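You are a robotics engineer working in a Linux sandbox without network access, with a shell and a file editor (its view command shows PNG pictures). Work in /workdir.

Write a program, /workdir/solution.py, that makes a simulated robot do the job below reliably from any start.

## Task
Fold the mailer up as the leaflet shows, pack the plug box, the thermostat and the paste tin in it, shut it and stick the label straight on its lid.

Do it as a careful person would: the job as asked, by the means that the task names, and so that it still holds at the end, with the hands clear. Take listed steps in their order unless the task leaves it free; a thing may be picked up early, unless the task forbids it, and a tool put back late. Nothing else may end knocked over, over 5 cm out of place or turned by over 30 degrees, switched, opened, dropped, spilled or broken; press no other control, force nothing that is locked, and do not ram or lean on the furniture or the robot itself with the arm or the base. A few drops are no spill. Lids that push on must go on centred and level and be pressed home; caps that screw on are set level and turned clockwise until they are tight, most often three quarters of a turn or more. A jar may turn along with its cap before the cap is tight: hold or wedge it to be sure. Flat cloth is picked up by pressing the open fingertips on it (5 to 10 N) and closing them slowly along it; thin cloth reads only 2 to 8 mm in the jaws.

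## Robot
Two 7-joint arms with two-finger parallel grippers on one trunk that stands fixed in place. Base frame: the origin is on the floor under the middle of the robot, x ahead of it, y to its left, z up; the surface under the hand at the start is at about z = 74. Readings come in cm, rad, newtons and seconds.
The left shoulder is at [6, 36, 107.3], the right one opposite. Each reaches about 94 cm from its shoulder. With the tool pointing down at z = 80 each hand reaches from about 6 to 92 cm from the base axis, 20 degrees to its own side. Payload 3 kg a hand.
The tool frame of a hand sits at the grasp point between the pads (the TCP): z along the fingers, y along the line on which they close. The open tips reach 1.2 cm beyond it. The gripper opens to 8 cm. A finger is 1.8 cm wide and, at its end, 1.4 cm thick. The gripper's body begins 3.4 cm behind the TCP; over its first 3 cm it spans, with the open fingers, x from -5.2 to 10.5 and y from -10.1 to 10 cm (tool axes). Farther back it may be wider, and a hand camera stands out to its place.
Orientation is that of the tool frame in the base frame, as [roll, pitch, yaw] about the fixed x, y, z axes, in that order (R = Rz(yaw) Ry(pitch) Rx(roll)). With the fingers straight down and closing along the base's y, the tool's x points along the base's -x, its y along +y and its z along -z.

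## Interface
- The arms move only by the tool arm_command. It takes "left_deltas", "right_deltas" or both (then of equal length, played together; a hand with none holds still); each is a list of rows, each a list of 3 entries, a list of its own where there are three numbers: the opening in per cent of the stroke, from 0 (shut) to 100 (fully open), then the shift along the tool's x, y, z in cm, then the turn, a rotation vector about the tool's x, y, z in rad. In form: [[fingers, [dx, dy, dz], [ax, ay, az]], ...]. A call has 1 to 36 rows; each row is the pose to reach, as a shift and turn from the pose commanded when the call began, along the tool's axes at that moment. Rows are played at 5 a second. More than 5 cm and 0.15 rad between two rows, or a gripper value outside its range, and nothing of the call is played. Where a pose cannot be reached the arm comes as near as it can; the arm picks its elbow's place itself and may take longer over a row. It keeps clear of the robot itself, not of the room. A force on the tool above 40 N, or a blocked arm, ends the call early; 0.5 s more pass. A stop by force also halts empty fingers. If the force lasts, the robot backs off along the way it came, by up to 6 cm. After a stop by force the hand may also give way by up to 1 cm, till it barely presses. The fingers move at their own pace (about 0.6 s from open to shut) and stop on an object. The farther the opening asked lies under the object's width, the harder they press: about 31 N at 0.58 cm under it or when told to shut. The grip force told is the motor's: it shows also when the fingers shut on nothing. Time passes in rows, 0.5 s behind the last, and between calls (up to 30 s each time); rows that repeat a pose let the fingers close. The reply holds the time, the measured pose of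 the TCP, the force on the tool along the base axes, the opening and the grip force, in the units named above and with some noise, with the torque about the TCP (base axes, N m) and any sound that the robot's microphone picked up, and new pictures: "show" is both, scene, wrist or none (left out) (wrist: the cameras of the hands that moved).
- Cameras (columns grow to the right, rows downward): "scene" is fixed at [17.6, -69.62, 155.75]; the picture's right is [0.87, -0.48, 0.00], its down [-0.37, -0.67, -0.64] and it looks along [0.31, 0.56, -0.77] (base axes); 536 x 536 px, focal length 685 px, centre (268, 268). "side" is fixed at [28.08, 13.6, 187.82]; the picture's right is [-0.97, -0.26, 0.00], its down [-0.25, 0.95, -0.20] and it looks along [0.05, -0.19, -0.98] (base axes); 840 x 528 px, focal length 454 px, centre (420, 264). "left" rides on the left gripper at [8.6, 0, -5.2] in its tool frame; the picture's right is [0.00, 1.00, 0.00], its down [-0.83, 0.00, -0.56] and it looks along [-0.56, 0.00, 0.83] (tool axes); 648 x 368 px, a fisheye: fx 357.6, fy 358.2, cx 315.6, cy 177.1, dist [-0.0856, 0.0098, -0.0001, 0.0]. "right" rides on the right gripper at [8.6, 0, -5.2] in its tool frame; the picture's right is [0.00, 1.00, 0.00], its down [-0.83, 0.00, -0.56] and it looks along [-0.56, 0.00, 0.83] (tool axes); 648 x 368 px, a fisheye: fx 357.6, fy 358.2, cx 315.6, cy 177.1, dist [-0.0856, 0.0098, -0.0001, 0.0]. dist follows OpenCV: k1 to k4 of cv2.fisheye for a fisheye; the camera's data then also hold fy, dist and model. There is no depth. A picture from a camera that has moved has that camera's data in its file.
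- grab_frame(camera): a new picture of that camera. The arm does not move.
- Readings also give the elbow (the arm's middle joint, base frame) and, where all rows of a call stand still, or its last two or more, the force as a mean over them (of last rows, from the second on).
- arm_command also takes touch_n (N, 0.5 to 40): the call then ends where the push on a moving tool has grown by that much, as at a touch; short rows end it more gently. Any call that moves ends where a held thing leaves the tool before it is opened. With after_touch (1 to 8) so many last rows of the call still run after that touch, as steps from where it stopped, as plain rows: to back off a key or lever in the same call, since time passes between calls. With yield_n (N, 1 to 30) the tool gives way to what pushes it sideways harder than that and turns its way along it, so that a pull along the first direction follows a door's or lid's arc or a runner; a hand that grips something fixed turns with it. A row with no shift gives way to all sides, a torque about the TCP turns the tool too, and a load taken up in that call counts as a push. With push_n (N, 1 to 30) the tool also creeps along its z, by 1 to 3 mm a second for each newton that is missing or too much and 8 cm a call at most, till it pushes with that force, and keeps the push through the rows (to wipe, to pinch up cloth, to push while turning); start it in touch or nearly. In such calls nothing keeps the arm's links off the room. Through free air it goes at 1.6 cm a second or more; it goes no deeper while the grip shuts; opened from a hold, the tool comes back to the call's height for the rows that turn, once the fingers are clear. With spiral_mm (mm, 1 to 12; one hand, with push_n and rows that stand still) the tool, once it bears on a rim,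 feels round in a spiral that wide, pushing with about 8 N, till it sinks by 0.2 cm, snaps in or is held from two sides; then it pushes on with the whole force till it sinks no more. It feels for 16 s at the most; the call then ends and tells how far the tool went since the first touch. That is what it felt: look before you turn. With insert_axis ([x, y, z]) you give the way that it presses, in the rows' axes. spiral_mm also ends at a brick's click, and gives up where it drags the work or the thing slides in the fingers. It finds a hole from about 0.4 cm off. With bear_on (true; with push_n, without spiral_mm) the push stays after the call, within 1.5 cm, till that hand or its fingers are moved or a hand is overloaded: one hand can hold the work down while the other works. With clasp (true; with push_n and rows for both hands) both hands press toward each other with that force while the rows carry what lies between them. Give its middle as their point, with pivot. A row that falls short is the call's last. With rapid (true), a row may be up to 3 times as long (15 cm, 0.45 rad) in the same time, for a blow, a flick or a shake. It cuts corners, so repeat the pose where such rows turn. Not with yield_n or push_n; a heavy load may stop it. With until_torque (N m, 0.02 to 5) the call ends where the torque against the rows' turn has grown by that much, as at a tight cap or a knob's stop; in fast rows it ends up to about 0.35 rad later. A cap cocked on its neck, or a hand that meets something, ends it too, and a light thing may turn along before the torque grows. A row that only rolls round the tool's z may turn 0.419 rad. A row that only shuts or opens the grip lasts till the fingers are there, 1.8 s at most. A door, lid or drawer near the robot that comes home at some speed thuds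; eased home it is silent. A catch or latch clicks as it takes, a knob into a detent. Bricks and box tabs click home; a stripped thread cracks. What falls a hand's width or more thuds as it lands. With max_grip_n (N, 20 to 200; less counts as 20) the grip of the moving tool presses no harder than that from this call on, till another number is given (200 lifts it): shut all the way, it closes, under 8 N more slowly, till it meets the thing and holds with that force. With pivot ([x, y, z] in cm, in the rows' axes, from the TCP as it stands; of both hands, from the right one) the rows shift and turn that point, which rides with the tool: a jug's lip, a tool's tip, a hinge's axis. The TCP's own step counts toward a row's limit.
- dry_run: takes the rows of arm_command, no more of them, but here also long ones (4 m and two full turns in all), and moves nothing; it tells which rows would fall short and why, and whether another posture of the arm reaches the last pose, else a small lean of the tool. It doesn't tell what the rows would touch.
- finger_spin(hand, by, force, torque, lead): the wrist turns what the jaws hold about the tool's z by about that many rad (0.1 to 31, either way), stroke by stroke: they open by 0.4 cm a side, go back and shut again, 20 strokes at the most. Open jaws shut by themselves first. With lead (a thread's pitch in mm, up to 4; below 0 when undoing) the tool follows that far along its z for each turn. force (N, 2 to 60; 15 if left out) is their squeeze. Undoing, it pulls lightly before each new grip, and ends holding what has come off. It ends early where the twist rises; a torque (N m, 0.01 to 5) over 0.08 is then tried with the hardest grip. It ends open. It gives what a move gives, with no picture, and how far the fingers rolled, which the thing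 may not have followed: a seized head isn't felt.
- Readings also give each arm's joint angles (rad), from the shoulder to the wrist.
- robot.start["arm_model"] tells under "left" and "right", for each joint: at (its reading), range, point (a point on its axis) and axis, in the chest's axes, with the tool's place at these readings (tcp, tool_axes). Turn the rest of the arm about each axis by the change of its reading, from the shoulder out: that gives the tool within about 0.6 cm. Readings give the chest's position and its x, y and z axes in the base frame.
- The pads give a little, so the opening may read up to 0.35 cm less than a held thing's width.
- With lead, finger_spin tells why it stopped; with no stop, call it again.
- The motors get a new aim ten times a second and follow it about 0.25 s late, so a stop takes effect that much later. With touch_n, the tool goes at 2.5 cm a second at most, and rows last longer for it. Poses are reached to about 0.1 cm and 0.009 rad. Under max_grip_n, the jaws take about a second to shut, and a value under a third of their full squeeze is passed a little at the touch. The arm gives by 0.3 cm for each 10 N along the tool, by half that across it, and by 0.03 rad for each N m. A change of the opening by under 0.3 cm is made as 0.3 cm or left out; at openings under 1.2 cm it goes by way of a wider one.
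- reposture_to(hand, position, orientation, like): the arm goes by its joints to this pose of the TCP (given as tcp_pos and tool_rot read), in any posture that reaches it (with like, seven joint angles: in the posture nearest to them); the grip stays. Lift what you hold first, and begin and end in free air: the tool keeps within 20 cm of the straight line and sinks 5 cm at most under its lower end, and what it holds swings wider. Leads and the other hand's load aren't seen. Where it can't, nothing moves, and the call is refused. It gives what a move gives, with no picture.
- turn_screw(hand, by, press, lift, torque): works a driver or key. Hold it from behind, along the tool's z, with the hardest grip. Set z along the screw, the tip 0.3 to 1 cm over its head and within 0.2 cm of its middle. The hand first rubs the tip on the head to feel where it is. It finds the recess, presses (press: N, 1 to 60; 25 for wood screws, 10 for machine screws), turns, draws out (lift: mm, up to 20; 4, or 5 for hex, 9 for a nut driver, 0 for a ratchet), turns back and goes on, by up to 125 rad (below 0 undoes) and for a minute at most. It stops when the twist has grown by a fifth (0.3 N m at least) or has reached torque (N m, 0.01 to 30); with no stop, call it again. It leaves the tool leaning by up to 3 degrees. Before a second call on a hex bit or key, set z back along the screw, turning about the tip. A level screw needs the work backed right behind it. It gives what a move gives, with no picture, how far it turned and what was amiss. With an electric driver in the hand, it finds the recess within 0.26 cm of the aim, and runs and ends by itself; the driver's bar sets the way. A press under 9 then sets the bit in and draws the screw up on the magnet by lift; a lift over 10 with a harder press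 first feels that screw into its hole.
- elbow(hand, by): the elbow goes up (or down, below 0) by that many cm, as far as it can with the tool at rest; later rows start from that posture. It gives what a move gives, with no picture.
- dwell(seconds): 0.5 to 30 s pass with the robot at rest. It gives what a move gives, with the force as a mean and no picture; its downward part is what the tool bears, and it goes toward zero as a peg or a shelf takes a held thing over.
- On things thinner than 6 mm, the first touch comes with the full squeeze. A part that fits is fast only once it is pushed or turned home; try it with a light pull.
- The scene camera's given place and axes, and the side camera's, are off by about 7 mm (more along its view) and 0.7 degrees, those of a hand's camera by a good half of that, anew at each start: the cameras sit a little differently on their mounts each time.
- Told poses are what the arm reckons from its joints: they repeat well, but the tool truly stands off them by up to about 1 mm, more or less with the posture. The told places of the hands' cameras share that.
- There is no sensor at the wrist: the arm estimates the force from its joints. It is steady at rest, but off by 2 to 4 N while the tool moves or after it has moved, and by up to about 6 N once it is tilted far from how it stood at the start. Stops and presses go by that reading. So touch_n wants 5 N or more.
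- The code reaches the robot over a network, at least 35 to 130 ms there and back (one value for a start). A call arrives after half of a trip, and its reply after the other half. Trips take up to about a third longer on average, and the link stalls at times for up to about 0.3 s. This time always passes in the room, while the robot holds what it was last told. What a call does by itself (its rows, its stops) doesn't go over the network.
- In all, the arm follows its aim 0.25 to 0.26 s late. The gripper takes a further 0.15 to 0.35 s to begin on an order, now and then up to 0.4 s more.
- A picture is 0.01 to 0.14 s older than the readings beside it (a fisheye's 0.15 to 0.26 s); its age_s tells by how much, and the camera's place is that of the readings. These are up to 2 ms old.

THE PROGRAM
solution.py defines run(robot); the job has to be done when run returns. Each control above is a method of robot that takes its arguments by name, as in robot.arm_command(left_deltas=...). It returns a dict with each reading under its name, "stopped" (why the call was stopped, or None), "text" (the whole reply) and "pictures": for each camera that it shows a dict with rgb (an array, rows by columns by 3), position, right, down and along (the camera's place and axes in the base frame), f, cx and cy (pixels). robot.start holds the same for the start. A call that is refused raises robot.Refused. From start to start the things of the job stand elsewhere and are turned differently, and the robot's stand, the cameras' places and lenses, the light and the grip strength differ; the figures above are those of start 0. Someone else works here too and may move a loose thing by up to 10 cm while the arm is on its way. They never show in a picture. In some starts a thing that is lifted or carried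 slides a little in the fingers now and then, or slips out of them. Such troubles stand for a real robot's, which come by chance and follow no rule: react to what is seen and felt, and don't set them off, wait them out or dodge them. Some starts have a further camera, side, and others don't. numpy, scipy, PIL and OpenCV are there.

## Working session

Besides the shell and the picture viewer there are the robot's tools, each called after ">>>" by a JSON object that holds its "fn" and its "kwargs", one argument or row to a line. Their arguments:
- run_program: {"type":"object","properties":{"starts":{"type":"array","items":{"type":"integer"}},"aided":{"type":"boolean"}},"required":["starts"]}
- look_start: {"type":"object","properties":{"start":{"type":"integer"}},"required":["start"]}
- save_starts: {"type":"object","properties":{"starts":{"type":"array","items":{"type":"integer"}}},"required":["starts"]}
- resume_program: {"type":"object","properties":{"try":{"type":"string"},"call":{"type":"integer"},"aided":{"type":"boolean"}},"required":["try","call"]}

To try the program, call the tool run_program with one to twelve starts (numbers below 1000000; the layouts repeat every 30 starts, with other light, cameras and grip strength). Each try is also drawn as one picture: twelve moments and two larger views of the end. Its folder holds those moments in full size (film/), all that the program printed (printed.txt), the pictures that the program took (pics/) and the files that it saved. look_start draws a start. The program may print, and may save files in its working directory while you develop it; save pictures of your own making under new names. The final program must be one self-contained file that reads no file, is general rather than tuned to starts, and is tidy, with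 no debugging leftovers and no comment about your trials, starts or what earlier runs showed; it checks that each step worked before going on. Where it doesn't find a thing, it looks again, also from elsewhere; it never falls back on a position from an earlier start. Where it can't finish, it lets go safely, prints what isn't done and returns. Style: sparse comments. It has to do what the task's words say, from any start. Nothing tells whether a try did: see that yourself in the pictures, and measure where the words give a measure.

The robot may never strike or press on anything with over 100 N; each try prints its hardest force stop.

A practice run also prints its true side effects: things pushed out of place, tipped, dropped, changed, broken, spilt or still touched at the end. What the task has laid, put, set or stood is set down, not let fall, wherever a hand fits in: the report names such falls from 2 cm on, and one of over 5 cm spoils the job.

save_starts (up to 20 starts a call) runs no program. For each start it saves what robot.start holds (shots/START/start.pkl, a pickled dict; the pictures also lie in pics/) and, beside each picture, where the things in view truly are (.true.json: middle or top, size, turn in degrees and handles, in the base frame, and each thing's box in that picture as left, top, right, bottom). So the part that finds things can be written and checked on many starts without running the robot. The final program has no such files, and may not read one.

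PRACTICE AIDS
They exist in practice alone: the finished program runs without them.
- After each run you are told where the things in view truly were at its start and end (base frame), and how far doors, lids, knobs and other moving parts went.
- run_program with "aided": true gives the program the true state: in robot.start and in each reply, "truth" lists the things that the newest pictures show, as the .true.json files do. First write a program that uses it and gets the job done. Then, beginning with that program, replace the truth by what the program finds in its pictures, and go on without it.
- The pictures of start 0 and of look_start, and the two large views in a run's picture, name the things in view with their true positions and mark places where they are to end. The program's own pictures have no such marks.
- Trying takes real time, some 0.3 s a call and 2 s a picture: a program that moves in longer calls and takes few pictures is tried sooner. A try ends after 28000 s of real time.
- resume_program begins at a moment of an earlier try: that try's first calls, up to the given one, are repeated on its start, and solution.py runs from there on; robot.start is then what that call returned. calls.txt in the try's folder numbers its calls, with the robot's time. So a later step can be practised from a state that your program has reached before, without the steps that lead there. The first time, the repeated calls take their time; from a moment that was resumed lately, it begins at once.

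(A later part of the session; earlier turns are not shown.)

```bash
cd /workdir && cat src/b_rig.py
```

```text
# ---------------------------------------------------------------- moving

class Stopped(Failed):
    pass


def upright(T):
    """The nearest pose with the fingers straight down."""
    axis = np.cross(T[:3, 2], -EZ)
    if np.linalg.norm(axis) < 1e-4:
        return T.copy()
    return turn(axis, np.degrees(np.arccos(np.clip(-T[2, 2], -1, 1))), T[:3, 3]) @ T


def raised(T, z):
    return shift(0, 0, max(0, z - T[2, 3])) @ T


def back_off(T, d):
    return T @ shift(0, 0, -d)


def ball_gap(A, B):
    """The room between two arms, but for that between their last links, which no posture changes."""
    gaps = np.linalg.norm(A[:, None, :3] - B[:, :3], axis=2) - A[:, 3:] - B[:, 3]
    return min(gaps[:-4].min(), gaps[:, :-4].min())


SWINGS = 0, 2, -2, 4, -4, 7, -7, 10, -10


class Rig:
    """The robot with absolute poses (4 x 4, base frame) for rows. `obstacles` gives points to keep clear of."""

    def __init__(self, robot, obstacles):
        self.robot, self.reply, self.obstacles = robot, robot.start, obstacles
        self.arms = {h: Arm(robot.start, h) for h in HANDS}
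        self.aim = {h: self.pose(h) for h in HANDS}
        self.strained, self.bearing, self.heard = set(), {}, ''
        self.opening = {h: 100.0 if self.width(h) > 7.5 else 12.5 * self.width(h) for h in HANDS}

    def pose(self, hand):
        T = shift(self.reply[hand + '_tcp_pos'])
        T[:3, :3] = Rotation.from_euler('xyz', self.reply[hand + '_tool_rot']).as_matrix()
        return T

    def joints(self, hand):
        return np.array(self.reply[hand + '_joint angles'])

    def width(self, hand):
        return self.reply[hand + '_grip_width']

    def force(self, hand):
        return np.array(self.reply[hand + '_wrist_force'])

    def picture(self, camera):
        return self.robot.grab_frame(camera=camera)['pictures'][camera]

    def wait(self, seconds):
        self.reply = self.robot.dwell(seconds=seconds)

    def play(self, rows, retries=3, **options):
        """Plays rows (pose, opening) of one hand or both, in as few calls as may be, and goes on after a mere jolt."""
        count = max(map(len, rows.values()))
        rows = {h: r + r[-1:] * (count - len(r)) for h, r in rows.items()}
        self.bearing = {h: force for h, force in self.bearing.items() if h not in rows}
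        if 'push_n' in options:
            self.strained |= set(rows)
        done = 0
        while done < count:
            local = {h: [(inv(self.aim[h]) @ T, g) for T, g in r[done:done + 36]] for h, r in rows.items()}
            n = min(next((i for i, (D, _) in enumerate(r) if i and np.trace(D) < 1.8), len(r)) for r in local.values())
            deltas = {h + '_deltas': [[float(g), D[:3, 3].tolist(), rotvec(D).tolist()] for D, g in r[:n]]
                      for h, r in local.items()}
            self.reply = self.robot.arm_command(**deltas, **options)
            self.heard += ''.join(re.findall('heard:.*', self.reply['text']))
            stop = self.reply['stopped'] or ''.join(re.findall('.*short.*', self.reply['text']))
            row = re.search(r'row (\d+) \((\w+) hand\)', stop)
            done += min(n, int(row[1])) if row else n
            for h, r in rows.items():
                self.aim[h], self.opening[h] = r[max(0, done - 1)]
            for h in HANDS:
                eased = np.linalg.norm((self.aim[h] - self.pose(h))[:3, 3]) > 0.3 + 0.04 * np.linalg.norm(self.force(h))
                if self.reply['stopped'] or h in rows and (stop or eased or 'push_n' in options):
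                    self.aim[h] = self.pose(h)
            if retries and row and ('its limit' in stop or 'held thing left' in stop and self.width(row[2]) > CARD / 2):
                for h, force in self.bearing.items():
                    self.bear(h, force)
                return self.play({h: self.rows(h, r[max(0, done - 1):], 0.6) for h, r in rows.items()}, retries - 1, **options)
            if stop:
                raise Stopped(stop)
        if options.get('bear_on'):
            self.bearing.update(dict.fromkeys(rows, options['push_n']))

    def rows(self, hand, way, step=4.0, angle=7.5):
        """A way is a list of poses or of (pose, opening); the opening changes evenly toward each."""
        out = [(self.aim[hand], self.opening[hand])]
        for goal in way:
            T0, g0 = out[-1]
            T, g = goal if isinstance(goal, tuple) else (goal, g0)
            poses = between(T0, T, step, angle)
            out += [(P, g0 + (g - g0) * (k + 1) / len(poses)) for k, P in enumerate(poses)]
        return out[1:]

    def go(self, hand, way, step=4.0, angle=7.5, **options):
        self.play({hand: self.rows(hand, way, step, angle)}, **options)

    def touch(self, hand, way, step, force=5):
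        """Goes along the way till the hand meets something, and tells whether it did."""
        try:
            self.go(hand, way, step, touch_n=force)
        except Stopped as stop:
            if 'changed by' not in str(stop):
                raise
            return True
        return False

    def push(self, hand, way, force, direction, step=4.0, **options):
        self.go(hand, way, step, push_n=force, insert_axis=(direction @ self.aim[hand][:3, :3]).tolist(), **options)

    def grip(self, hand, opening, **options):
        self.play({hand: [(self.aim[hand], opening)] * 3}, **options)

    def bear(self, hand, force):
        """Presses straight down, and keeps pressing while the other hand works."""
        self.push(hand, [self.aim[hand]] * 10, force, -EZ, bear_on=True)

    def relax(self, hand):
        """Lifts a hand that has pressed: only in free air does its reading tell where the robot is aiming it."""
        if hand in self.strained:
            self.go(hand, [shift(0, 0, 3) @ self.aim[hand]], step=1)
            self.aim[hand] = self.pose(hand)
            self.strained.remove(hand)

    def leads(self, hand, goal, height):
        """Ways over `height` to the goal, and how much room each lacks round the hand."""
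        T0 = self.aim[hand]
        points = np.vstack([self.obstacles(), apply(self.aim[OTHER[hand]], HAND[::3])])

        def room(poses):
            return min(box_distance(apply(inv(T), points), HAND_BOXES).min() for T in poses)

        enough = min(2, room([T0, goal]) - 0.3)
        for long, top, (cut, rise) in product((False, True), (height, height + 7, height + 14), ((0, 8), (0.25, 8), (0, 0))):
            A, B = upright(raised(T0, top)), upright(raised(goal, top))
            swing = wrap(yaw_of(B) - yaw_of(A))
            swing -= 360 * np.sign(swing) * long
            over = [shift(t * (B[:3, 3] - A[:3, 3])) @ turn(EZ, t * swing, A[:3, 3]) @ A for t in span(cut, 1 - cut, 0.25)]
            ends = [raised(T, min(top, T[2, 3] + rise, TABLE + 18 if cut else top)) for T in (T0, goal)]
            lead = ends[:1] + over + ends[1:] + [goal]
            yield lead, max(0, enough - room(dense(T0, lead, 3, 15)))

    def cost(self, hand, postures, spread):
        """How ill a course suits the arm. With `spread` its elbow is wanted well out, to leave room for the other."""
        arm, other = self.arms[hand], self.arms[OTHER[hand]].balls(self.joints(OTHER[hand]))
        gap, q = min(ball_gap(arm.balls(q), other) for q in postures[::-2]), postures[-1]
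        off = max(0, abs(arm.swivel(q) - 27) / 15 - 1) if spread else max(0, -25 - arm.swivel(q)) / 15
        return max(0, 4 - gap) / 2 + max(0, abs(q[2]) - 1.1) + off

    def route(self, hand, way, height, spread=False):
        """Stages (poses, postures to swing through) that lead to the way's first pose so that the arm can go on along it."""
        best, choice, tried = np.inf, None, 0
        for lead, lack in self.leads(hand, way[0], height):
            if lack > best - 0.1:
                continue
            parts = [(lead[:2], (0, 4, -4, 8, -8)), (lead[2:-2], SWINGS), (lead[-2:] + way[1:], (0,))]
            for postures, swung in self.arms[hand].courses(self.joints(hand), self.aim[hand], parts):
                cost, tried = lack + self.cost(hand, postures, spread), tried + 1
                if cost < best - 0.05:
                    best, choice = cost, list(zip((lead[:2], lead[2:-2], lead[-2:]), swung))
                if best < lack + 0.01 * tried:
                    break
            if best < 0.01 * tried:
                break
        return choice

    def travel(self, hand, way, height, opening=None, spread=False):
        """Goes to the first pose of a way, in a posture that suits the rest of it."""
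        self.relax(hand)
        stages = self.route(hand, way, height, spread)
        if stages is None:
            raise Failed(f'the {hand} arm cannot reach there')
        due = []
        for k, (poses, swung) in enumerate(stages):
            due += [T if opening is None or not k else (T, opening) for T in poses]
            if swung or k == len(stages) - 1:
                self.go(hand, due, step=4.8)
                due = []
            for q in swung[::-3][::-1]:
                self.reposture(hand, self.aim[hand], q)
        self.prepare(hand, way, spread)

    def prepare(self, hand, way, spread=False):
        """Swings the elbow, where the hand stands, if another posture suits the way better."""
        best, choice = np.inf, []
        parts = [([self.aim[hand]], SWINGS), (way, (0,))]
        for postures, (swung, _) in self.arms[hand].courses(self.joints(hand), self.aim[hand], parts):
            cost = self.cost(hand, postures, spread)
            if cost < best - 0.2:
                best, choice = cost, swung
            if best < 0.2:
                break
        for q in choice[::-2][::-1]:
            self.reposture(hand, self.aim[hand], q)

    def reposture(self, hand, T, q):
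        try:
            self.reply = self.robot.reposture_to(hand=hand, position=T[:3, 3].tolist(), like=list(map(float, q)),
                                                 orientation=Rotation.from_matrix(T[:3, :3]).as_euler('xyz').tolist())
            self.aim[hand] = T
        except self.robot.Refused:
            pass

    def rest(self, hand):
        """Takes a hand up and out of the other's way, and unwinds its shoulder if that has turned right round."""
        if abs(self.joints(hand)[2]) > 1.6:
            self.travel(hand, [tool(vec(57, -42 * SIDE[hand], TABLE + 36), -EZ, -EX)], TABLE + 30)
            self.reposture(hand, self.aim[hand], (0, 0, 0, 2.1, 0, 1, 0))
        self.travel(hand, [tool(vec(42, -42 * SIDE[hand], TABLE + 34), -EZ, -EX)], TABLE + 30)
```

```bash
cd /workdir && sed -n 1,420p src/d_job.py
```

```text
# ---------------------------------------------------------------- tool poses, for the mailer's right side

def pinch(hand, x=7.4, lean=10):
    """The tool pose that holds the flat front wall by its edge, in the mailer's frame."""
    return mirrored(tool(vec(x, -HALF_Y - 5.9, CARD / 2), vec(-sin(lean), cos(lean), 0), EX), SIDE[hand])


def front_at(angle):
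    return turn(-EX, angle, PANELS['front'][1])


def presser(x, y, azimuth):
    """Fingertips on the flat card, the hand leaning over toward its camera."""
    d = vec(cos(azimuth), sin(azimuth), 0)
    return tool(vec(x, y, CARD), -d * sin(20) - EZ * cos(20), d, at=(0.9, 0, TIP))


def fork(x, y, z, lean, opening, finger=1):
    """Fingers side by side along x, leaning outward, with the end of the outer (1) or inner (-1) pad at that point."""
    return tool(vec(x, y, z), vec(-sin(lean), 0, -cos(lean)), -EY, at=(0, -finger * opening / 25, TIP)), opening


def scoop(hinge, length, y, angle, lean, opening, swing=0, lap=1.3):
    """The fork with its outer pad under the edge of a panel that stands at this angle."""
    edge = vec(hinge, y, CARD / 2) + length * vec(cos(angle), 0, sin(angle)) + CARD / 2 * vec(sin(angle), 0, -cos(angle))
    along = max(angle, 90 - lean)
    tip = edge - lap * vec(cos(along), 0, sin(along))
    return turn(EZ, swing, tip) @ fork(*tip, lean, opening)[0], opening


def side_scoop(angle, y=0):
    return scoop(HALF_X, 13.57, y, angle, np.interp(angle, (60, 88), (40, 30)), np.interp(angle, (60, 88), (100, 55)))


def ear_scoop(angle):
    return scoop(9, 5.7, 9.4, angle, np.interp(angle, (50, 139), (40, 20)), np.interp(angle, (50, 110), (100, 40)),
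                 np.interp(angle, (30, 80), (12, 0)))


def curl(finger, y, keys):
    """The fork's way with one fingertip on the inner wall, through keys of the three folds, lean, opening, reach and aside."""
    keys, way = np.array(keys, float), []
    for t in span(0, len(keys) - 1, 1 / 6):
        outer, top, inner, lean, opening, reach, aside = (np.interp(t, range(len(keys)), k) for k in keys.T)
        F = panel_frames({'right outer': outer, 'right top': top, 'right inner': inner})['right inner']
        pad = apply(F, (16.52 + reach, y, 0))
        pad -= F[:3, 2] * max(0, 1.45 * finger * vec(cos(lean), 0, -sin(lean)) @ F[:3, 2])
        way.append((turn(EZ, aside, pad) @ turn(EX, aside, pad) @ fork(*pad, lean, opening, finger)[0], opening))
    return way


CURL = [(40, 3, 3, 40, 0, 3.4, 0), (70, 5, 5, 35, 0, 3.4, 0), (91, 20, 8, 32, 30, 3.4, 0), (91, 55, 10, 28, 80, 3.5, 0),
        (91, 85, 12, 24, 85, 3.8, 0), (91, 92, 25, 18, 72, 4.1, 0), (91, 95, 42, 10, 58, 4.3, 0), (91, 92, 62, 3, 40, 4.1, 0),
        (91, 85, 85, 0, 28, 4.0, 0)]


def back_ear_pinch(angle):
    """The tool on the back ear while the back wall stands at this angle."""
    F = panel_frames({'back': angle, 'right back ear': np.interp(angle, (40, 70), (82, 92))})['right back ear']
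    lean, normal = np.interp(angle, (0, 45), (5, -13)), F[:3, 2]
    z = vec(0, -sin(lean), -cos(lean))
    z -= normal * (z @ normal)
    return tool(apply(F, (13.0, 11.0, CARD / 2)), z, np.cross(normal, z)), 0


def lid_part(name, lid=0, wing=0, tuck=0):
    return panel_frames({'back': 89, 'lid': lid, 'right wing': wing, 'tuck': tuck})[name]


def with_pad(R, side, corner, point, opening):
    """The tool, turned by R, with a corner at the end of one pad (the one toward `side`) at that point."""
    at = (corner, np.sign(R[:3, 1] @ side) * opening / 25, TIP)
    return tool(point, R[:3, 2], R[:3, 0], at=at), opening


def wing_pinch(angle):
    return lid_part('right wing', wing=angle) @ tool(vec(12.4, 21.3, CARD / 2), vec(-sin(20), -cos(20), 0), EX), 0


def wing_push(angle):
    point = apply(lid_part('right wing', wing=angle), (np.interp(angle, (100, 135), (11.1, 12.8)), 20.5, 0))
    return with_pad(wing_pinch(np.interp(angle, (100, 135), (100, 92)))[0], EX, -0.9, point, 70)


def tuck_pinch(lid, tuck):
    return lid_part('tuck', lid, tuck=tuck) @ tool(vec(4.5, 28.3, CARD / 2), vec(-sin(10), -cos(10), 0), EX), 0


def tuck_press(lid, tuck):
    """The tuck flap's edge in the corner between the palm and the front finger."""
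    R = turn(EX, np.clip(lid + tuck - 90, 0, 15)) @ tool(vec(0, 0, 0), -EZ, EX)
    return tool(apply(lid_part('tuck', lid, tuck=tuck), (4.5, 30.5, 0)), R[:3, 2], EX, at=(0, 4.1, -3.4)), 100


def lid_back(lid):
    """The open fork with its rear fingertip on the lid."""
    R = turn(EX, min(lid + 3, 10)) @ tool(vec(0, 0, 0), -EZ, EX)
    return with_pad(R, EY, 0, apply(lid_part('lid', lid), (2.5, 22.3, 0)), 100)


def lid_front(lid, tuck):
    """The fork astride the lid's front edge, one fingertip on the lid and one on the tuck flap."""
    R = turn(EX, 10) @ tool(vec(0, 0, 0), -EZ, EX)
    F, point = lid_part('lid', lid), apply(lid_part('tuck', lid, tuck=tuck), (2.5, 28.1, 0))
    gap = (F[:3, 3] - point) @ F[:3, 2] / (-R[:3, 1] @ F[:3, 2])
    return with_pad(R, -EY, 0, point, 12.5 * gap)


def through(pose, keys, parts=5):
    keys = np.array(keys, float)
    return [pose(*(np.interp(t, range(len(keys)), k) for k in keys.T)) for t in span(0, len(keys) - 1, 1 / parts)]


def label_fork(tab, middle, lap, opening=0):
    """In the label's frame: the fork with its near pad behind the tab, while the label's parts stand at these angles."""
    z = vec(0, cos(70), -sin(70))
    edge = vec(2, LABEL_PART * (0.5 - cos(middle) - cos(tab)), LABEL_PART * (sin(middle) + sin(tab)))
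    return with_pad(tool(vec(0, 0, 0), z, EX), -EY, 0, edge + lap * z, opening)


LABEL_PART, LABEL_PLACE = 3.8, shift(2, 0.16, WALL + CARD)
ITEMS = {'plug box': (2.2, 4.5, 0, -3.2, 0.3, 1.15), 'paste tin': (2.9, 4.85, 10, 3.0, 2.0, 1.1),
         'thermostat': (3.05, 5.1, 0, 1.5, -2.85, 0.25)}


# ---------------------------------------------------------------- making room

FREE_DEPTH, OVERHANG = 46, 3.5
MIDDLE = vec(0, 6.5, 0)
FEEDER_TOP = 7.5
FEEDER = np.array([((-6, -3.3, -FEEDER_TOP), (6, 8.5, 0)), ((-4.2, -5.9, -1), (4.2, 0, 0.2))])
BLANK = np.vstack([outer_face(name, 1.5) for name in PANELS])


def blank_at(x, y, yaw):
    return on_table(x, y, yaw) @ shift(-MIDDLE)


def blank_place(box):
    return np.r_[apply(box, MIDDLE)[:2], yaw_of(box)]


def blank_way(first, last, step, angle):
    count = max(np.linalg.norm((last - first)[:2]) / step, abs(last[2] - first[2]) / angle)
    return np.linspace(first, last, int(count) + 2)[1:]


def gap_to_feeder(label, points):
    return box_distance(apply(inv(label), points), FEEDER).min()


def swept_beside(box, hand):
    """Points of the room that a hand takes up while it gets under the flaps on its side."""
    poses = [shift(3, 0, 0) @ side_scoop(9.5, y)[0] for y in (-1, 0)] + [shift(3, 0, 0) @ ear_scoop(23)[0], side_scoop(30)[0]]
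    return np.vstack([apply(box @ mirrored(T, SIDE[hand]), HAND) for T in poses])


def footprint(name, place, fingers=False):
    """Circles (x, y, r) that cover an item and, if asked, the open fingers beside it."""
    circles = [(0, y, 2.6) for y in ((-3.2, 0, 3.2) if name == 'plug box' else (0,))] + [(x, 0, 1.2) for x in (-4.8, 4.8)] * fingers
    return np.array([(*apply(place, (x, y, 0))[:2], r) for x, y, r in circles])


def work_place(near, label):
    """Where the mailer is folded: square to the robot, with room for the right hand beside the feeder."""
    x = min(near + 15, max(52, near + 10))
    for y in range(7, 31):
        box = on_table(x, y, -90)
        if gap_to_feeder(label, np.vstack([swept_beside(box, 'right'), apply(box, BLANK)])) > 2:
            return box
    raise Failed('no room to fold the mailer')


def drag_plan(box, near, y, label):
    """Places (x, y, yaw) by way of which the blank gets its front wall over the table's edge without hitting anything."""
    first = blank_place(box)
    turned = wrap(-90 - first[2])
    margin = min(1.5, gap_to_feeder(label, apply(box, BLANK)) - 0.2)
    depth = max(near + FREE_DEPTH, apply(box, BLANK)[:, 0].max() + 0.2)
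    x = near + HALF_Y + WALL - OVERHANG + MIDDLE[1]
    plans = []
    for aside in range(0, 20, 2):
        for swing in (turned, turned - 360 * np.sign(turned)):
            last = vec(x, y + aside, first[2] + swing)
            clear = np.r_[x + 1, last[1], first[2]]
            for stops in ([], [clear], [np.r_[first[0], first[1] + 6, first[2]], clear]):
                plans.append((aside + abs(swing) / 12 + 2 * len(stops), [first] + stops + [last]))
    for _, stops in sorted(plans, key=lambda plan: plan[0]):
        legs = list(zip(stops, stops[1:]))
        swept = np.vstack([apply(blank_at(*p), BLANK) for leg in legs for p in blank_way(*leg, 2, 5)])
        if swept[:, 0].max() < depth and gap_to_feeder(label, swept) > margin:
            return [p for leg in legs for p in blank_way(*leg, 24, 45)], swept
    raise Failed('no room to turn the blank')


def drag_holds(first, last, label):
    """Choices of where both hands press on the blank, in its frame, to drag it from one place to another."""
    across = turn(EZ, -(first[2] + last[2]) / 2)[:3, 1]
    along = np.cross(across, EZ)
    ring = 1.8 * np.array([vec(cos(a), sin(a), 0) for a in range(0, 360, 45)])
    for a, b in sorted(((a, b) for a in range(-2, 14) for b in range(-8, 9, 2)), key=lambda ab: np.hypot(*ab)):
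        points = {h: MIDDLE + (a - 12.2 * SIDE[h]) * across + b * along for h in HANDS}
        holds = {h: tool(points[h], -EZ, -SIDE[h] * across, at=(0, 0, TIP)) for h in HANDS}
        on_card = all(np.linalg.norm(BLANK - p, axis=1).min() < 1 for h in HANDS for p in points[h] + ring)
        if on_card and all(gap_to_feeder(label, apply(blank_at(*p) @ holds['right'], HAND)) > 1.5
                           for p in np.linspace(first, last, 6)):
            yield holds


# ---------------------------------------------------------------- the job

class Job:
    def __init__(self, robot):
        self.rig = Rig(robot, self.obstacles)
        self.cameras = {hand: Camera() for hand in HANDS}
        self.box, self.folds, self.seen = np.eye(4), {}, {}
        self.holder = self.grasp = self.near = self.left = self.label = None
        self.items = {}

    def obstacles(self):
        points = [apply(self.box @ F, FACES[name][::37]) for name, F in panel_frames(self.folds).items()]
        if self.label is not None:
            points.append(apply(self.label, box_points(FEEDER, 2)))
        return np.vstack(points)

    def view(self, hand):
        rig = self.rig
        rig.wait(0.5)
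        blocks = []
        for h in HANDS:
            boxes = hand_boxes(12.5 * rig.width(h)) + vec(-0.25, 0.25)[:, None]
            blocks += [apply(rig.pose(h), box_points([b], 99)) for b in (boxes[:7] if h == hand else boxes)]
        blocks += [ball[:3] + ball[3] * BALL for ball in rig.arms[OTHER[hand]].balls(rig.joints(OTHER[hand]))]
        return View(rig.picture(hand), self.cameras[hand], blocks)

    def look(self, hand, target, azimuth, tilt, distance, height=100):
        """A view of the target; the azimuth is counted from ahead toward the hand's own side."""
        for aim in ((azimuth, tilt), ((azimuth + 180) / 2, tilt + 10), (180, 34)):
            pose = viewpoint(target, -SIDE[hand] * aim[0], aim[1], distance)
            if self.rig.route(hand, [pose], height):
                break
        self.rig.travel(hand, [pose], height)
        return self.view(hand)

    def survey(self):
        """Finds the table's edges and the blank, and learns from several views of it how the cameras sit."""
        wide = {h: self.look(h, vec(55, y, TABLE), 180, 15, 52) for h, y in (('left', 34), ('right', -20))}
        for view in wide.values():
            learn_table_colour(view)
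        box, _ = spot_blank(wide.values())
        target = np.clip(apply(box, MIDDLE), (50, -2, 0), (60, 10, TABLE))
        views = []
        for hand in HANDS:
            self.rig.rest(OTHER[hand])
            views += [self.look(hand, target, *aim) for aim in ((50, 20, 38), (130, 25, 46), (215, 15, 42))]
        self.rig.rest('right')
        self.box, share = calibrate(views, spot_blank(views)[0])
        if share < 0.6:
            raise Failed('the flat blank was not found')
        self.near, self.left = table_edges(list(wide.values()))
        self.label = self.search('label', 'right', vec(55, -25), wide['right']) @ shift(0, 0, FEEDER_TOP)
        self.items = {name: self.search(name, 'left', vec(55, 34), wide['left']) for name in ITEMS}

    def search(self, name, hand, around, view=None):
        """Looks for a thing all over the table, from one place after another."""
        stands = [np.clip(around, (48, -30), (62, 40))] + [vec(x, -SIDE[hand] * y) for x, y in ((50, 40), (62, 25), (52, 5))]
        for stand in stands:
            view = view or self.look(hand, vec(*stand, TABLE), 180, 15, 46, 104)
            score, pose = spot(name, view, (self.near, -50), (self.near + 52, self.left))
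            if score > 0.3:
                return pose
            view = None
        raise Failed(f'the {name} was not found')

    def locate(self, hand):
        """Finds the mailer as it stands now, with this hand's camera."""
        view = self.look(hand, apply(self.box, (3 * SIDE[hand], 3, 3)), 90, 34, 42, 104)
        self.box, self.seen, share = track(view, self.box, self.folds)
        if self.holder:
            _, y, z = apply(inv(self.box), self.rig.pose(self.holder)[:3, 3]) - PANELS['front'][1]
            self.folds['front'] = np.degrees(np.arctan2(z, -y))
            self.grasp = inv(self.box @ front_at(self.folds['front'])) @ self.rig.pose(self.holder)
        return view, share

    def locate_blank(self, views):
        box, _ = spot_blank(views)
        x, _, share = fit(views, [view.card() for view in views], lambda x: mailer_solids(on_table(*x), {}),
                          np.r_[box[:2, 3], yaw_of(box)], (3, 3, 10))
        if share < 0.6:
            raise Failed('the flat blank was not found')
        self.box = on_table(*x)

    def item_gap(self, name, place):
        """The room that is left between an item at this place, with the fingers beside it, and the other items."""
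        gaps = [99]
        for other, T in self.items.items():
            if other != name:
                for A, B in ((footprint(name, place, True), footprint(other, T)),
                             (footprint(name, place), footprint(other, T, other == 'plug box'))):
                    gaps.append((np.linalg.norm(A[:, None, :2] - B[:, :2], axis=2) - A[:, 2:] - B[:, 2]).min())
        return min(gaps)

    def make_room(self, swept):
        """Sets aside the items that are in the way of these points."""
        swept = cKDTree(swept[swept[:, 2] < TABLE + 5.5, :2])
        spots = [on_table(x, y, -90) for x in np.arange(self.near + 7, 83) for y in np.arange(self.left - 5, 25, -1)
                 if np.hypot(x - 6, y - 36) < 76]

        def clear(name, place):
            circles = footprint(name, place)
            return (swept.query(circles[:, :2])[0] - circles[:, 2]).min()

        for _ in range(6):
            due = [name for name in ITEMS if clear(name, self.items[name]) < 1.5]
            if self.item_gap('plug box', self.items['plug box']) < 0.3:
                due = sorted(list(ITEMS)[1:], key=lambda name: np.linalg.norm((self.items[name] - self.items['plug box'])[:2, 3]))
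            if not due:
                return
            name, here = due[0], self.items[due[0]][:2, 3]
            for place in sorted(spots, key=lambda T: np.linalg.norm(T[:2, 3] - here) - 1.2 * T[1, 3]):
                if clear(name, place) > 2.5 and self.item_gap(name, place) > 1:
                    self.park(name, place)
                    break
            else:
                raise Failed(f'no room for the {name}')

    def drag(self, last):
        """Slides the flat blank to a place under the fingertips of both hands, and looks where it came to lie."""
        rig, first = self.rig, blank_place(self.box)
        first[2] = last[2] + wrap(first[2] - last[2])
        way = [blank_at(*p) for p in [first, *blank_way(first, last, 0.45, 1.2)]]
        for holds in drag_holds(first, last, self.label):
            ways = {h: [shift(0, 0, 12) @ way[0] @ holds[h]] + [B @ holds[h] for B in way] for h in HANDS}
            if all(rig.route(h, ways[h][::4], 86) for h in HANDS):
                break
        else:
            raise Failed('the blank is out of reach')
        for hand in sorted(HANDS, key=lambda h: SIDE[h] * (ways[h][0] - rig.aim[h])[1, 3]):
            rig.travel(hand, ways[hand][::4], 86, 0, spread=True)
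        for z, step in ((0.7, 2), (-0.05, 0.1)):
            rig.play({h: rig.rows(h, [shift(0, 0, z) @ ways[h][1]], step) for h in HANDS})
        rig.play({h: [(shift(0, 0, -0.05) @ T, 0) for T in ways[h][1:]] for h in HANDS})
        rig.play({h: rig.rows(h, [shift(0, 0, 2) @ rig.aim[h], shift(0, -5 * SIDE[h], 22) @ rig.aim[h]]) for h in HANDS})
        self.locate_blank([self.view(h) for h in HANDS])

    def lay_out(self):
        """Clears the work place and brings the blank there, its front wall jutting out over the table's edge."""
        place = work_place(self.near, self.label)
        stops, swept = drag_plan(self.box, self.near, place[1, 3], self.label)
        self.make_room(np.vstack([swept, swept_beside(place, 'left'), apply(place, BLANK)]))
        self.rig.rest('left')
        for stop in stops[:-1]:
            self.drag(stop)
            self.note('leg')
        for _ in range(4):
            self.drag(stops[-1])
            self.note('last')
            miss = blank_place(self.box) - stops[-1]
            if abs(self.near - apply(self.box, (7, -HALF_Y - WALL, 0))[0] - OVERHANG) < 1.3 and abs(wrap(miss[2])) < 8:
                return place
        raise Failed('the blank would not slide to the edge')

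    def hold_down(self, hand, T, force, opening):
        rig = self.rig
        rig.travel(hand, [shift(0, 0, 5) @ T, T], 90, opening, spread=True)
        rig.go(hand, [shift(0, 0, 0.6) @ T], step=1.5)
        rig.go(hand, [shift(0, 0, -0.15) @ T], step=0.08)
        rig.bear(hand, force)

    def hover(self, name, hand, grasp):
        """Takes the open hand over an item, wherever that now is, and returns the pose that grips it."""
        rig = self.rig
        for _ in range(6):
            item = self.items[name]
            turns = [0] if name == 'plug box' else [0, -30, 30, -60, 60, -90]
            frame = max((item @ turn(EZ, a) for a in turns), key=lambda T: min(1, self.item_gap(name, T)))
            rig.travel(hand, [back_off(frame @ grasp, 11), frame @ grasp], 92, 100)
            score, seen = spot(name, self.view(hand), item[:2, 3] - 13, item[:2, 3] + 13)
            self.items[name] = seen if score > 0.45 else self.search(name, hand, item[:2, 3])
            if score > 0.45 and np.linalg.norm((seen - item)[:2, 3]) < 1.5 and abs(wrap(yaw_of(seen) - yaw_of(item))) < 20:
                return seen @ inv(item) @ frame @ grasp
        raise Failed(f'the {name} was not found')

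    def pick(self, name, hand, lean=0):
        """Takes an item from the table and returns the tool's pose in the item's frame."""
        rig, grasp = self.rig, tool(vec(0, 0, ITEMS[name][0]), vec(0, sin(lean), -cos(lean)), -EY)
        for _ in range(4):
            G = self.hover(name, hand, grasp)
            rig.go(hand, [back_off(G, 5)])
            if not rig.touch(hand, [G], 0.5, 12):
                rig.grip(hand, 0, max_grip_n=200)
                if abs(rig.width(hand) - ITEMS[name][1]) < 0.3:
                    return grasp
                rig.grip(hand, 100)
            rig.go(hand, [back_off(G, 7)])
        raise Failed(f'could not take the {name}')

    def park(self, name, place):
        rig = self.rig
        grasp = self.pick(name, 'left')
        P = place @ shift(0, 0, 0.1) @ grasp
        rig.go('left', [back_off(rig.aim['left'], 6), back_off(P, 6), back_off(P, 2)])
        rig.touch('left', [P], 0.3, 10)
        rig.grip('left', 100)
        rig.go('left', [back_off(P, 8)])
        self.items[name] = place

    def take_front(self, hand, angle=72):
        """Hooks the front wall's edge with the heel of the near pad, raises it between the open fingers and pinches it."""
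        rig, G = self.rig, pinch(hand, 6.5, 0) @ shift(0, 0, 0.9)
        P = self.box @ front_at(angle) @ G

        def hooking(a, lap, under=0):
            point = apply(self.box @ front_at(a), (G[0, 3], -HALF_Y - WALL + lap, -under))
            opening = np.interp(a, (30, angle), (100, 50))
            return tool(point, P[:3, 2], P[:3, 0], at=(0, opening / 25 * SIDE[hand], HEEL)), opening

        way = [hooking(0, -1.2, 0.3), hooking(0, 0.55, 0.3)]
```

```bash
cd /workdir && sed -n 420,820p src/d_job.py
```

```text
        way = [hooking(0, -1.2, 0.3), hooking(0, 0.55, 0.3)]
        way += [hooking(a, np.interp(a, (0, 45, angle), (0.55, 0.65, 0.95))) for a in span(0, angle, 3)]
        rig.travel(hand, [back_off(way[0][0], 6)] + [T for T, _ in way], 88, 100, spread=True)
        self.hold_down(OTHER[hand], self.box @ mirrored(presser(2, 3, 60), -SIDE[hand]), 20, 0)
        rig.go(hand, way[:1], step=1)
        rig.go(hand, way[1:10], step=0.3)
        self.note('hooked')
        rig.go(hand, way[9:] + [(P, 8)], step=0.4)
        rig.grip(hand, 0)
        self.note('pinched')
        if not 0.12 < rig.width(hand) < 0.5:
            raise Failed('the front wall is not in the fingers')
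        self.holder, self.grasp, self.folds['front'] = hand, G, angle

    def bend_front(self, angle):
        self.rig.go(self.holder, [self.front_pose(a) for a in span(self.folds['front'], angle, 4)])
        self.folds['front'] = angle

    def front_pose(self, angle, box=None):
        return (self.box if box is None else box) @ front_at(angle) @ self.grasp

    def placed(self, hand, way):
        """A way given for the mailer's right side, on this hand's side of it in the base frame."""
        return [(self.box @ mirrored(T, SIDE[hand]), opening) for T, opening in way]

    def set_front(self):
        """Bends the front wall right over and holds it there, so that it stays nearly upright afterwards."""
        rig, hand, other = self.rig, self.holder, OTHER[self.holder]
        x = abs(self.grasp[0, 3])

        def pushing(angle):
            point = apply(front_at(angle), (x, -HALF_Y - 5.3, 0))
            return tool(point, vec(-sin(10), 0, -cos(10)), EX, at=(0, 1.2, TIP)), 30

        self.bend_front(90)
        self.hold_down(other, self.box @ mirrored(presser(8.6, 3.5, 60), SIDE[other]), 20, 0)
        rig.go(hand, self.placed(hand, [pushing(90)]), step=0.2)
        rig.go(hand, self.placed(hand, map(pushing, span(90, 147, 3))))
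        self.note('over')
        rig.wait(8)
        rig.go(hand, self.placed(hand, map(pushing, span(147, 72, 6))))
        self.note('free')
        self.grasp, self.folds['front'] = pinch(hand), 84
        rig.go(hand, [(self.front_pose(84), 20)], step=0.3)
        rig.grip(hand, 0)
        rig.rest(other)

    def fold_front_ear(self, hand):
        rig, way = self.rig, []
        self.bend_front(90)
        for angle in span(-12, 143, 6):
            R = leaning(-10, np.interp(angle, (-12, 139), (20, 28)), np.interp(angle, (-12, 139), (-100, -90)))
            way.append((against(R, 'right front ear', (13.4, -10.3), {'front': 90, 'right front ear': angle}), 0))
        way = self.placed(hand, way)
        above = shift(0, 0, 7) @ way[0][0]
        rig.travel(hand, [above] + [T for T, _ in way], 92, 0)
        rig.go(hand, way, step=1)
        self.note('ear', [hand + ' front ear'])
        rig.wait(5)
        rig.go(hand, way[:-14:-1])
        rig.go(hand, [shift(0, 0, 7) @ rig.aim[hand]])
        self.folds[hand + ' front ear'] = 81

    def scoop_up(self, hand, way, height, name):
        """Lifts the mailer's front, gets a finger under the edge at which the way begins, and goes along the way."""
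        rig, way = self.rig, self.placed(hand, way)
        outside = shift(3 * SIDE[hand] * self.box[:3, 0]) @ way[0][0]
        rig.travel(hand, [shift(0, 0, 6) @ outside, outside] + [T for T, _ in way], 92, 100)
        down = rig.aim[self.holder]
        rig.go(self.holder, [shift(0, 0, height) @ self.front_pose(84)], step=1)
        self.note('tilted', [name])
        rig.go(hand, [outside], step=1.5)
        rig.go(hand, way[:1], step=0.6)
        rig.go(self.holder, [down], step=0.6)
        self.note('under', [name])
        rig.go(hand, way[:8], step=1)
        self.note('mid', [name])
        rig.go(hand, way[7:], step=1)
        self.note('up', [name])
        return way

    def fold_back_ear(self, hand):
        way = self.scoop_up(hand, map(ear_scoop, span(23, 140, 6)), 7, hand + ' back ear')
        self.rig.wait(5)
        self.rig.go(hand, way[:-14:-1])
        self.rig.go(hand, [shift(0, 0, 5) @ self.rig.aim[hand]])
        self.folds[hand + ' back ear'] = 81

    def lift_side(self, hand):
        way = self.scoop_up(hand, [side_scoop(a) for a in span(9.5, 65, 5)], 4.5, hand + ' outer')
        self.rig.go(hand, way[:1:-1])
        self.rig.go(hand, [shift(2 * SIDE[hand] * self.box[:3, 0]) @ self.rig.aim[hand]])
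        self.folds[hand + ' outer'] = 20

    def change_hands(self):
        rig, old, new = self.rig, self.holder, OTHER[self.holder]
        self.bend_front(82)
        rig.grip(old, 30)
        rig.go(old, [back_off(rig.aim[old], 5)])
        rig.rest(old)
        self.holder, self.grasp = new, pinch(new)
        P = self.front_pose(82)
        rig.travel(new, [back_off(P, 5), P], 92, 35, spread=True)
        rig.go(new, [P], step=1)
        rig.grip(new, 0)

    def slide(self, box):
        way = [shift(0, 0, 0.5) @ B for B in [self.box] + between(self.box, box, 1.5, 3)] + [box]
        self.rig.go(self.holder, [self.front_pose(self.folds['front'], B) for B in way])
        self.box = box

    def let_go(self, hand, opening=30):
        self.rig.grip(hand, opening)
        self.rig.go(hand, [back_off(self.rig.aim[hand], 6)], step=1.5)

    def raise_back(self, hand):
        """Pulls the back wall up by its ear, which turns between the pads."""
        rig = self.rig
        way = self.placed(hand, map(back_ear_pinch, span(0, 90, 3)))
        G = way[0][0]
        rig.travel(hand, [back_off(G, 5)] + [T for T, _ in way], 92, 35)
        rig.go(hand, [G], step=1)
        rig.grip(hand, 0, max_grip_n=22)
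        rig.go(hand, way[:21])
        self.note('60', ['back', 'front'])
        level = [shift(0, 0, way[20][0][2, 3] - T[2, 3]) @ T for T, _ in way[20:]]
        rig.push(hand, level + level[-1:] * 8, 20, -EZ, bear_on=True)
        self.folds['back'] = 88
        self.note('up', ['back', 'front'])

    def pin_walls(self, hand):
        """Sinks astride the front wall: one finger keeps it upright, the palm's far end holds the back wall's ear down."""
        def astride(z):
            pad = vec(7.5, -HALF_Y - 0.25, z)
            return turn(EZ, -11, pad) @ turn(EX, -4, pad) @ tool(pad, -EZ, EX, at=(0, 1.2, 0)), 30

        self.rig.go(hand, self.placed(hand, [astride(6), astride(4.3)]), step=0.5)
        self.rig.bear(hand, 25)
        self.holder, self.folds['front'] = None, 87
        self.note('pinned', ['back', 'front'])

    def hold_box(self, hand, x=6.9, y=-5.7, pitch=0):
        """Bears on a finished side wall with the palm, the fingers astride the front wall or ahead of it."""
        down = vec(0, -sin(pitch), -cos(pitch))
        way = self.placed(hand, [(tool(vec(x, y, z + 10 * sin(pitch)), down, EX), 30) for z in (9, 4.1)])
        self.rig.travel(hand, [T for T, _ in way], 90, 30, spread=True)
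        self.rig.go(hand, way, step=0.8)
        self.rig.bear(hand, 25)
        self.note('held', ['back', 'front'])

    def roll_side(self, hand):
        rig, N = self.rig, [hand + ' outer', hand + ' top', hand + ' inner', 'front', 'back']
        outward = SIDE[hand] * self.box[:3, 0]
        lift = self.placed(hand, [side_scoop(a, -1) for a in span(9.5, 88, 5)])
        roll = self.placed(hand, curl(-1, -1, CURL))
        outside, aside, before = shift(2.5 * outward) @ lift[0][0], shift(14 * outward + 3 * EZ) @ lift[-1][0], shift(3 * outward) @ roll[0][0]
        rig.travel(hand, [shift(0, 0, 8) @ outside, outside, *(T for T, _ in lift), aside, before, *(T for T, _ in roll)], 96, 100)
        rig.go(hand, [outside] + lift, step=1)
        self.note('88', N)
        rig.wait(3)
        rig.go(hand, [(aside, 0)], step=2)
        rig.prepare(hand, [before] + [T for T, _ in roll])
        rig.go(hand, [before])
        rig.go(hand, roll, step=1)
        self.note('curled', N)
        self.latch_side(hand)
        self.folds.update({f'{hand} {part}': 90 for part in ('outer', 'top', 'inner', 'front ear', 'back ear')}, front=89, back=89)

    def latch_side(self, hand):
        """Squeezes the double wall till its tabs stand over their slots, and presses them home with the palm."""
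        rig, N = self.rig, [hand + ' outer', hand + ' top', hand + ' inner']

        def astride(x, z, opening):
            return self.placed(hand, [(tool(vec(x, -1, z), -EZ, -EY), opening)])

        rig.heard = ''
        for _ in range(5):
            rig.go(hand, astride(8.8, 3.5, 28), step=0.2)
            rig.grip(hand, 0, max_grip_n=200)
            self.note('shut', N)
            if rig.width(hand) < 1.15:
                break
        rig.go(hand, astride(8.95, 3.55, 20) * 3)
        rig.go(hand, astride(8.95, 2.7, 20) * 3, step=0.06)
        self.note('pressed', N)
        rig.go(hand, astride(8.95, 9, 35), step=1)
        if 'click' not in rig.heard:
            raise Failed(f'the {hand} wall did not click home')

    def pack(self, name, hand):
        rig = self.rig
        _, _, lean, x, y, drop = ITEMS[name]
        grasp = self.pick(name, hand, lean)
        P = self.box @ shift(x, y, CARD + drop) @ grasp
        above = shift(0, 0, 7.5) @ P
        rig.go(hand, [shift(0, 0, 12) @ rig.aim[hand]])
        rig.travel(hand, [shift(-5 * self.box[:3, 1] + 4 * EZ) @ above, above, P], 90)
        rig.go(hand, [above], step=2)
        rig.touch(hand, [P], 0.5, 10)
        rig.grip(hand, 12.5 * (rig.width(hand) + 0.6))
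        rig.go(hand, [above, shift(-5 * self.box[:3, 1] + 4 * EZ) @ above], step=1.5)
        del self.items[name]

    def unhand(self, hand):
        self.rig.relax(hand)
        self.rig.go(hand, [shift(0, 0, 4) @ self.rig.aim[hand]])
        self.rig.rest(hand)

    def fold_wing(self, hand):
        rig, N = self.rig, ['lid', hand + ' wing']
        roll = self.placed(hand, map(wing_pinch, span(0, 100, 6)))
        push = self.placed(hand, map(wing_push, span(100, 146, 4)))
        G = roll[0][0]
        rig.travel(hand, [back_off(G, 4)] + [T for T, _ in roll + push], 103, 45)
        rig.go(hand, [G], step=1)
        rig.grip(hand, 0, max_grip_n=20)
        self.note('pinched', N)
        rig.go(hand, roll)
        self.note('rolled', N)
        rig.go(hand, push, step=0.5)
        self.note('over', N)
        rig.wait(5)
        rig.go(hand, push[::-1] + [shift(1.8 * SIDE[hand] * self.box[:3, 0]) @ push[0][0]], step=1)
        rig.go(hand, [back_off(rig.aim[hand], 5)])
        self.folds[hand + ' wing'] = 81
        self.note('free', N)

    def fold_tuck(self, hand):
        rig, N = self.rig, ['lid', 'tuck']
        bend = self.placed(hand, through(tuck_pinch, [(0, 0), (-24, 40)]))
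        press = self.placed(hand, through(tuck_press, [(-8, 28), (-20, 65), (-30, 110), (-36, 141)]))
        G = bend[0][0]
        rig.travel(hand, [back_off(G, 5)] + [T for T, _ in bend + press], 104, 60)
        rig.go(hand, [G], step=1)
        rig.grip(hand, 0, max_grip_n=20)
        rig.go(hand, bend)
        self.note('bent', N)
        rig.wait(2)
        rig.grip(hand, 100)
        self.note('open', N)
        rig.go(hand, [shift(0, 0, 1.5) @ press[0][0]] + press[:6], step=0.5)
        self.note('65', N)
        rig.go(hand, press[5:], step=0.5)
        self.note('over', N)
        rig.wait(5)
        rig.go(hand, press[:8:-1] + [shift(-3 * self.box[:3, 1] + 3 * EZ) @ press[9][0]], step=0.7)
        rig.go(hand, [shift(0, 0, 7) @ rig.aim[hand]])
        self.folds['tuck'], self.folds['lid'] = 80, -12
        self.note('free', N)

    def hold_rim(self, hand):
        """Bears on a side wall's outer edge with one fingertip, clear of the lid's way."""
        T = tool(vec(HALF_X + CARD / 2, -3, WALL + CARD), vec(-sin(25), 0, -cos(25)), EX, at=(-0.2, -4.7, TIP))
        way = self.placed(hand, [(shift(2, 0, 5) @ T, 100), (shift(0, 0, 0.5) @ T, 100), (shift(0, 0, -0.1) @ T, 100)])
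        self.rig.travel(hand, [T for T, _ in way], 92, 100, spread=True)
        self.rig.go(hand, way[:2], step=1)
        self.rig.go(hand, way[2:], step=0.1)
        self.rig.bear(hand, 20)
        self.note('rim', ['lid'])

    def shut_lid(self, hand):
        rig, N = self.rig, ['lid', 'tuck', 'left wing', 'right wing']
        lower = self.placed(hand, map(lid_back, span(self.folds['lid'] - 10, 42, 4)))
        enter = self.placed(hand, through(lid_front, [(44, 76), (51, 95), (59, 111), (69, 106)]))
        R = tool(vec(0, 0, 0), -EZ, EX)
        sink = self.placed(hand, [with_pad(R, EY, 0, vec(2.5, 1, z), 100) for z in (8.9, 7.0)])
        rig.travel(hand, [back_off(lower[0][0], 5)] + [T for T, _ in lower + enter + sink], 103, 100)
        rig.go(hand, lower, step=0.6)
        self.note('42', N)
        rig.go(hand, enter[:6], step=0.3)
        self.note('51', N)
        rig.go(hand, enter[5:11], step=0.3)
        self.note('59', N)
        rig.go(hand, enter[10:], step=0.3)
        self.note('69', N)
        rig.go(hand, sink, step=0.2)
        self.note('down', N)
        rig.go(hand, self.placed(hand, [(shift(2.5, -3, 12) @ R, 100), (shift(2, -4, 12) @ R, 0)]), step=1)
        self.note('off', N)
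        rig.go(hand, self.placed(hand, [(shift(2, -4, 8.2) @ R, 0)]), step=0.3)
        rig.push(hand, [rig.aim[hand]] * 25, 12, -EZ)
        self.note('pressed', N)
        rig.relax(hand)
        self.folds.update({name: 90 for name in N})
        self.note('shut', N)

    def take_label(self):
        """Bends up the tab that juts out of the feeder, pinches it and peels the label off."""
        rig = self.rig
        view = self.look('right', self.label[:3, 3], 150, 20, 24)
        score, seen = spot('label', view, self.label[:2, 3] - 13, self.label[:2, 3] + 13)
        if score < 0.6:
            raise Failed('the label was not found')
        self.label = seen @ shift(0, 0, FEEDER_TOP)
        L = self.label @ shift(0, 0, 0.25)
        way = [label_fork(a, 0, np.interp(a, (0, 45), (1.7, 1.3)), np.interp(a, (35, 70), (100, 18))) for a in span(-8, 70, 3)]
        first = L @ shift(0, -0.8, 0) @ way[0][0]
        way = [(L @ T, opening) for T, opening in way]
        rig.travel('right', [back_off(first, 5), first] + [T for T, _ in way], 95, 100)
        rig.go('right', [first, way[0]], step=0.5)
        rig.go('right', way, step=0.2)
        rig.grip('right', 0, max_grip_n=20)
        rig.grip('right', 0, max_grip_n=200)
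        self.tell('hard', self.label)
        rig.go('right', [shift(L[:3, :3] @ step) @ rig.aim['right'] for step in (vec(0, 1.5, 3), vec(0, 4, 12))], step=0.5)
        self.tell('off', self.label)

    def lay_label(self):
        """Lands the label's far end, rolls the rest down, and lets go while the other hand pins it."""
        rig, L = self.rig, self.box @ LABEL_PLACE
        offsets = (5.5, 11), (5.5, 6.3), (3.2, 5.4), (1.2, 3), (0.3, 1.2), (0, 0), (-1.5, 1), (-3.5, 6)
        way = [L @ shift(0, *offset) @ label_fork(70, 15, 2.0)[0] for offset in offsets]
        rig.travel('right', way, 96)
        rig.wait(1)
        self.tell('above', L)
        rig.go('right', way[1:6], step=0.3)
        self.tell('laid', L)
        d = vec(cos(150), sin(150), 0)
        pin = L @ tool(vec(-2.6, 3.9, 0), -d * sin(35) - EZ * cos(35), d, at=(0.9, 0, TIP))
        rig.travel('left', [shift(L[:3, :3] @ vec(-12, 0, 8)) @ pin, shift(0, 0, 1) @ pin], 92, 0)
        rig.go('left', [shift(0, 0, 1) @ pin], step=1.5)
        rig.go('left', [shift(0, 0, -0.3) @ pin], step=0.1)
        self.tell('pinned', L)
        rig.grip('right', 25)
        rig.go('right', way[6:], step=0.3)
        self.tell('free', L)
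        rig.go('left', [shift(0, 0, 2) @ pin, shift(L[:3, :3] @ vec(-12, 0, 8)) @ pin], step=1.5)
        rig.rest('left')

    def press_label(self):
        rig, L = self.rig, self.box @ LABEL_PLACE
        spots = [L @ tool(vec(x, y * LABEL_PART, 0), -EZ, EX, at=(0, 0, TIP)) for y in (0, -1, 1) for x in (0, -2.4, 2.4)]
        rig.travel('right', [shift(0, 0, 3) @ spots[0]] + spots, 90, 0)
        for T in spots:
            rig.go('right', [shift(0, 0, 1) @ T], step=1.5)
            rig.go('right', [shift(0, 0, z) @ T for z in (-0.3, -0.3, -0.3, -0.3, 0.2, 0.6, 1)], step=0.2)
        self.tell('pressed', L)
        rig.go('right', [shift(0, 0, 6) @ rig.aim['right']])

    def fold_up(self):
        rig = self.rig
        place = self.lay_out()
        self.take_front('right')
        self.unhand('left')
        self.slide(place)
        self.locate('left')
        self.set_front()
        for hand in HANDS:
            if self.holder == hand:
                self.change_hands()
            self.locate(hand)
            self.fold_front_ear(hand)
            self.locate(hand)
            self.fold_back_ear(hand)
            self.locate(hand)
            self.lift_side(hand)
        self.locate('right')
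        self.raise_back('right')
        self.pin_walls('left')
        self.let_go('right')
        self.locate('right')
        self.roll_side('right')
        self.unhand('right')
        self.unhand('left')
        self.locate('right')
        self.hold_box('right')
        self.locate('left')
        self.roll_side('left')
        self.unhand('left')
        self.unhand('right')

    def fill(self):
        for name in ITEMS:
            self.locate('left')
            self.pack(name, 'left')

    def shut(self):
        for hand in ('right', 'left'):
            self.locate(OTHER[hand])
            self.hold_box(OTHER[hand], 9, -11, 4)
            self.locate(hand)
            self.fold_wing(hand)
            if hand == 'left':
                self.fold_tuck(hand)
            self.rig.rest(hand)
            self.unhand(OTHER[hand])
        self.locate('right')
        self.hold_rim('right')
        self.locate('left')
        self.shut_lid('left')
        self.rig.rest('left')
        self.unhand('right')

    def stick(self):
        self.locate('left')
        self.rig.rest('left')
        self.take_label()
        self.lay_label()
        self.press_label()
        self.locate('right')
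        self.rig.rest('right')
```

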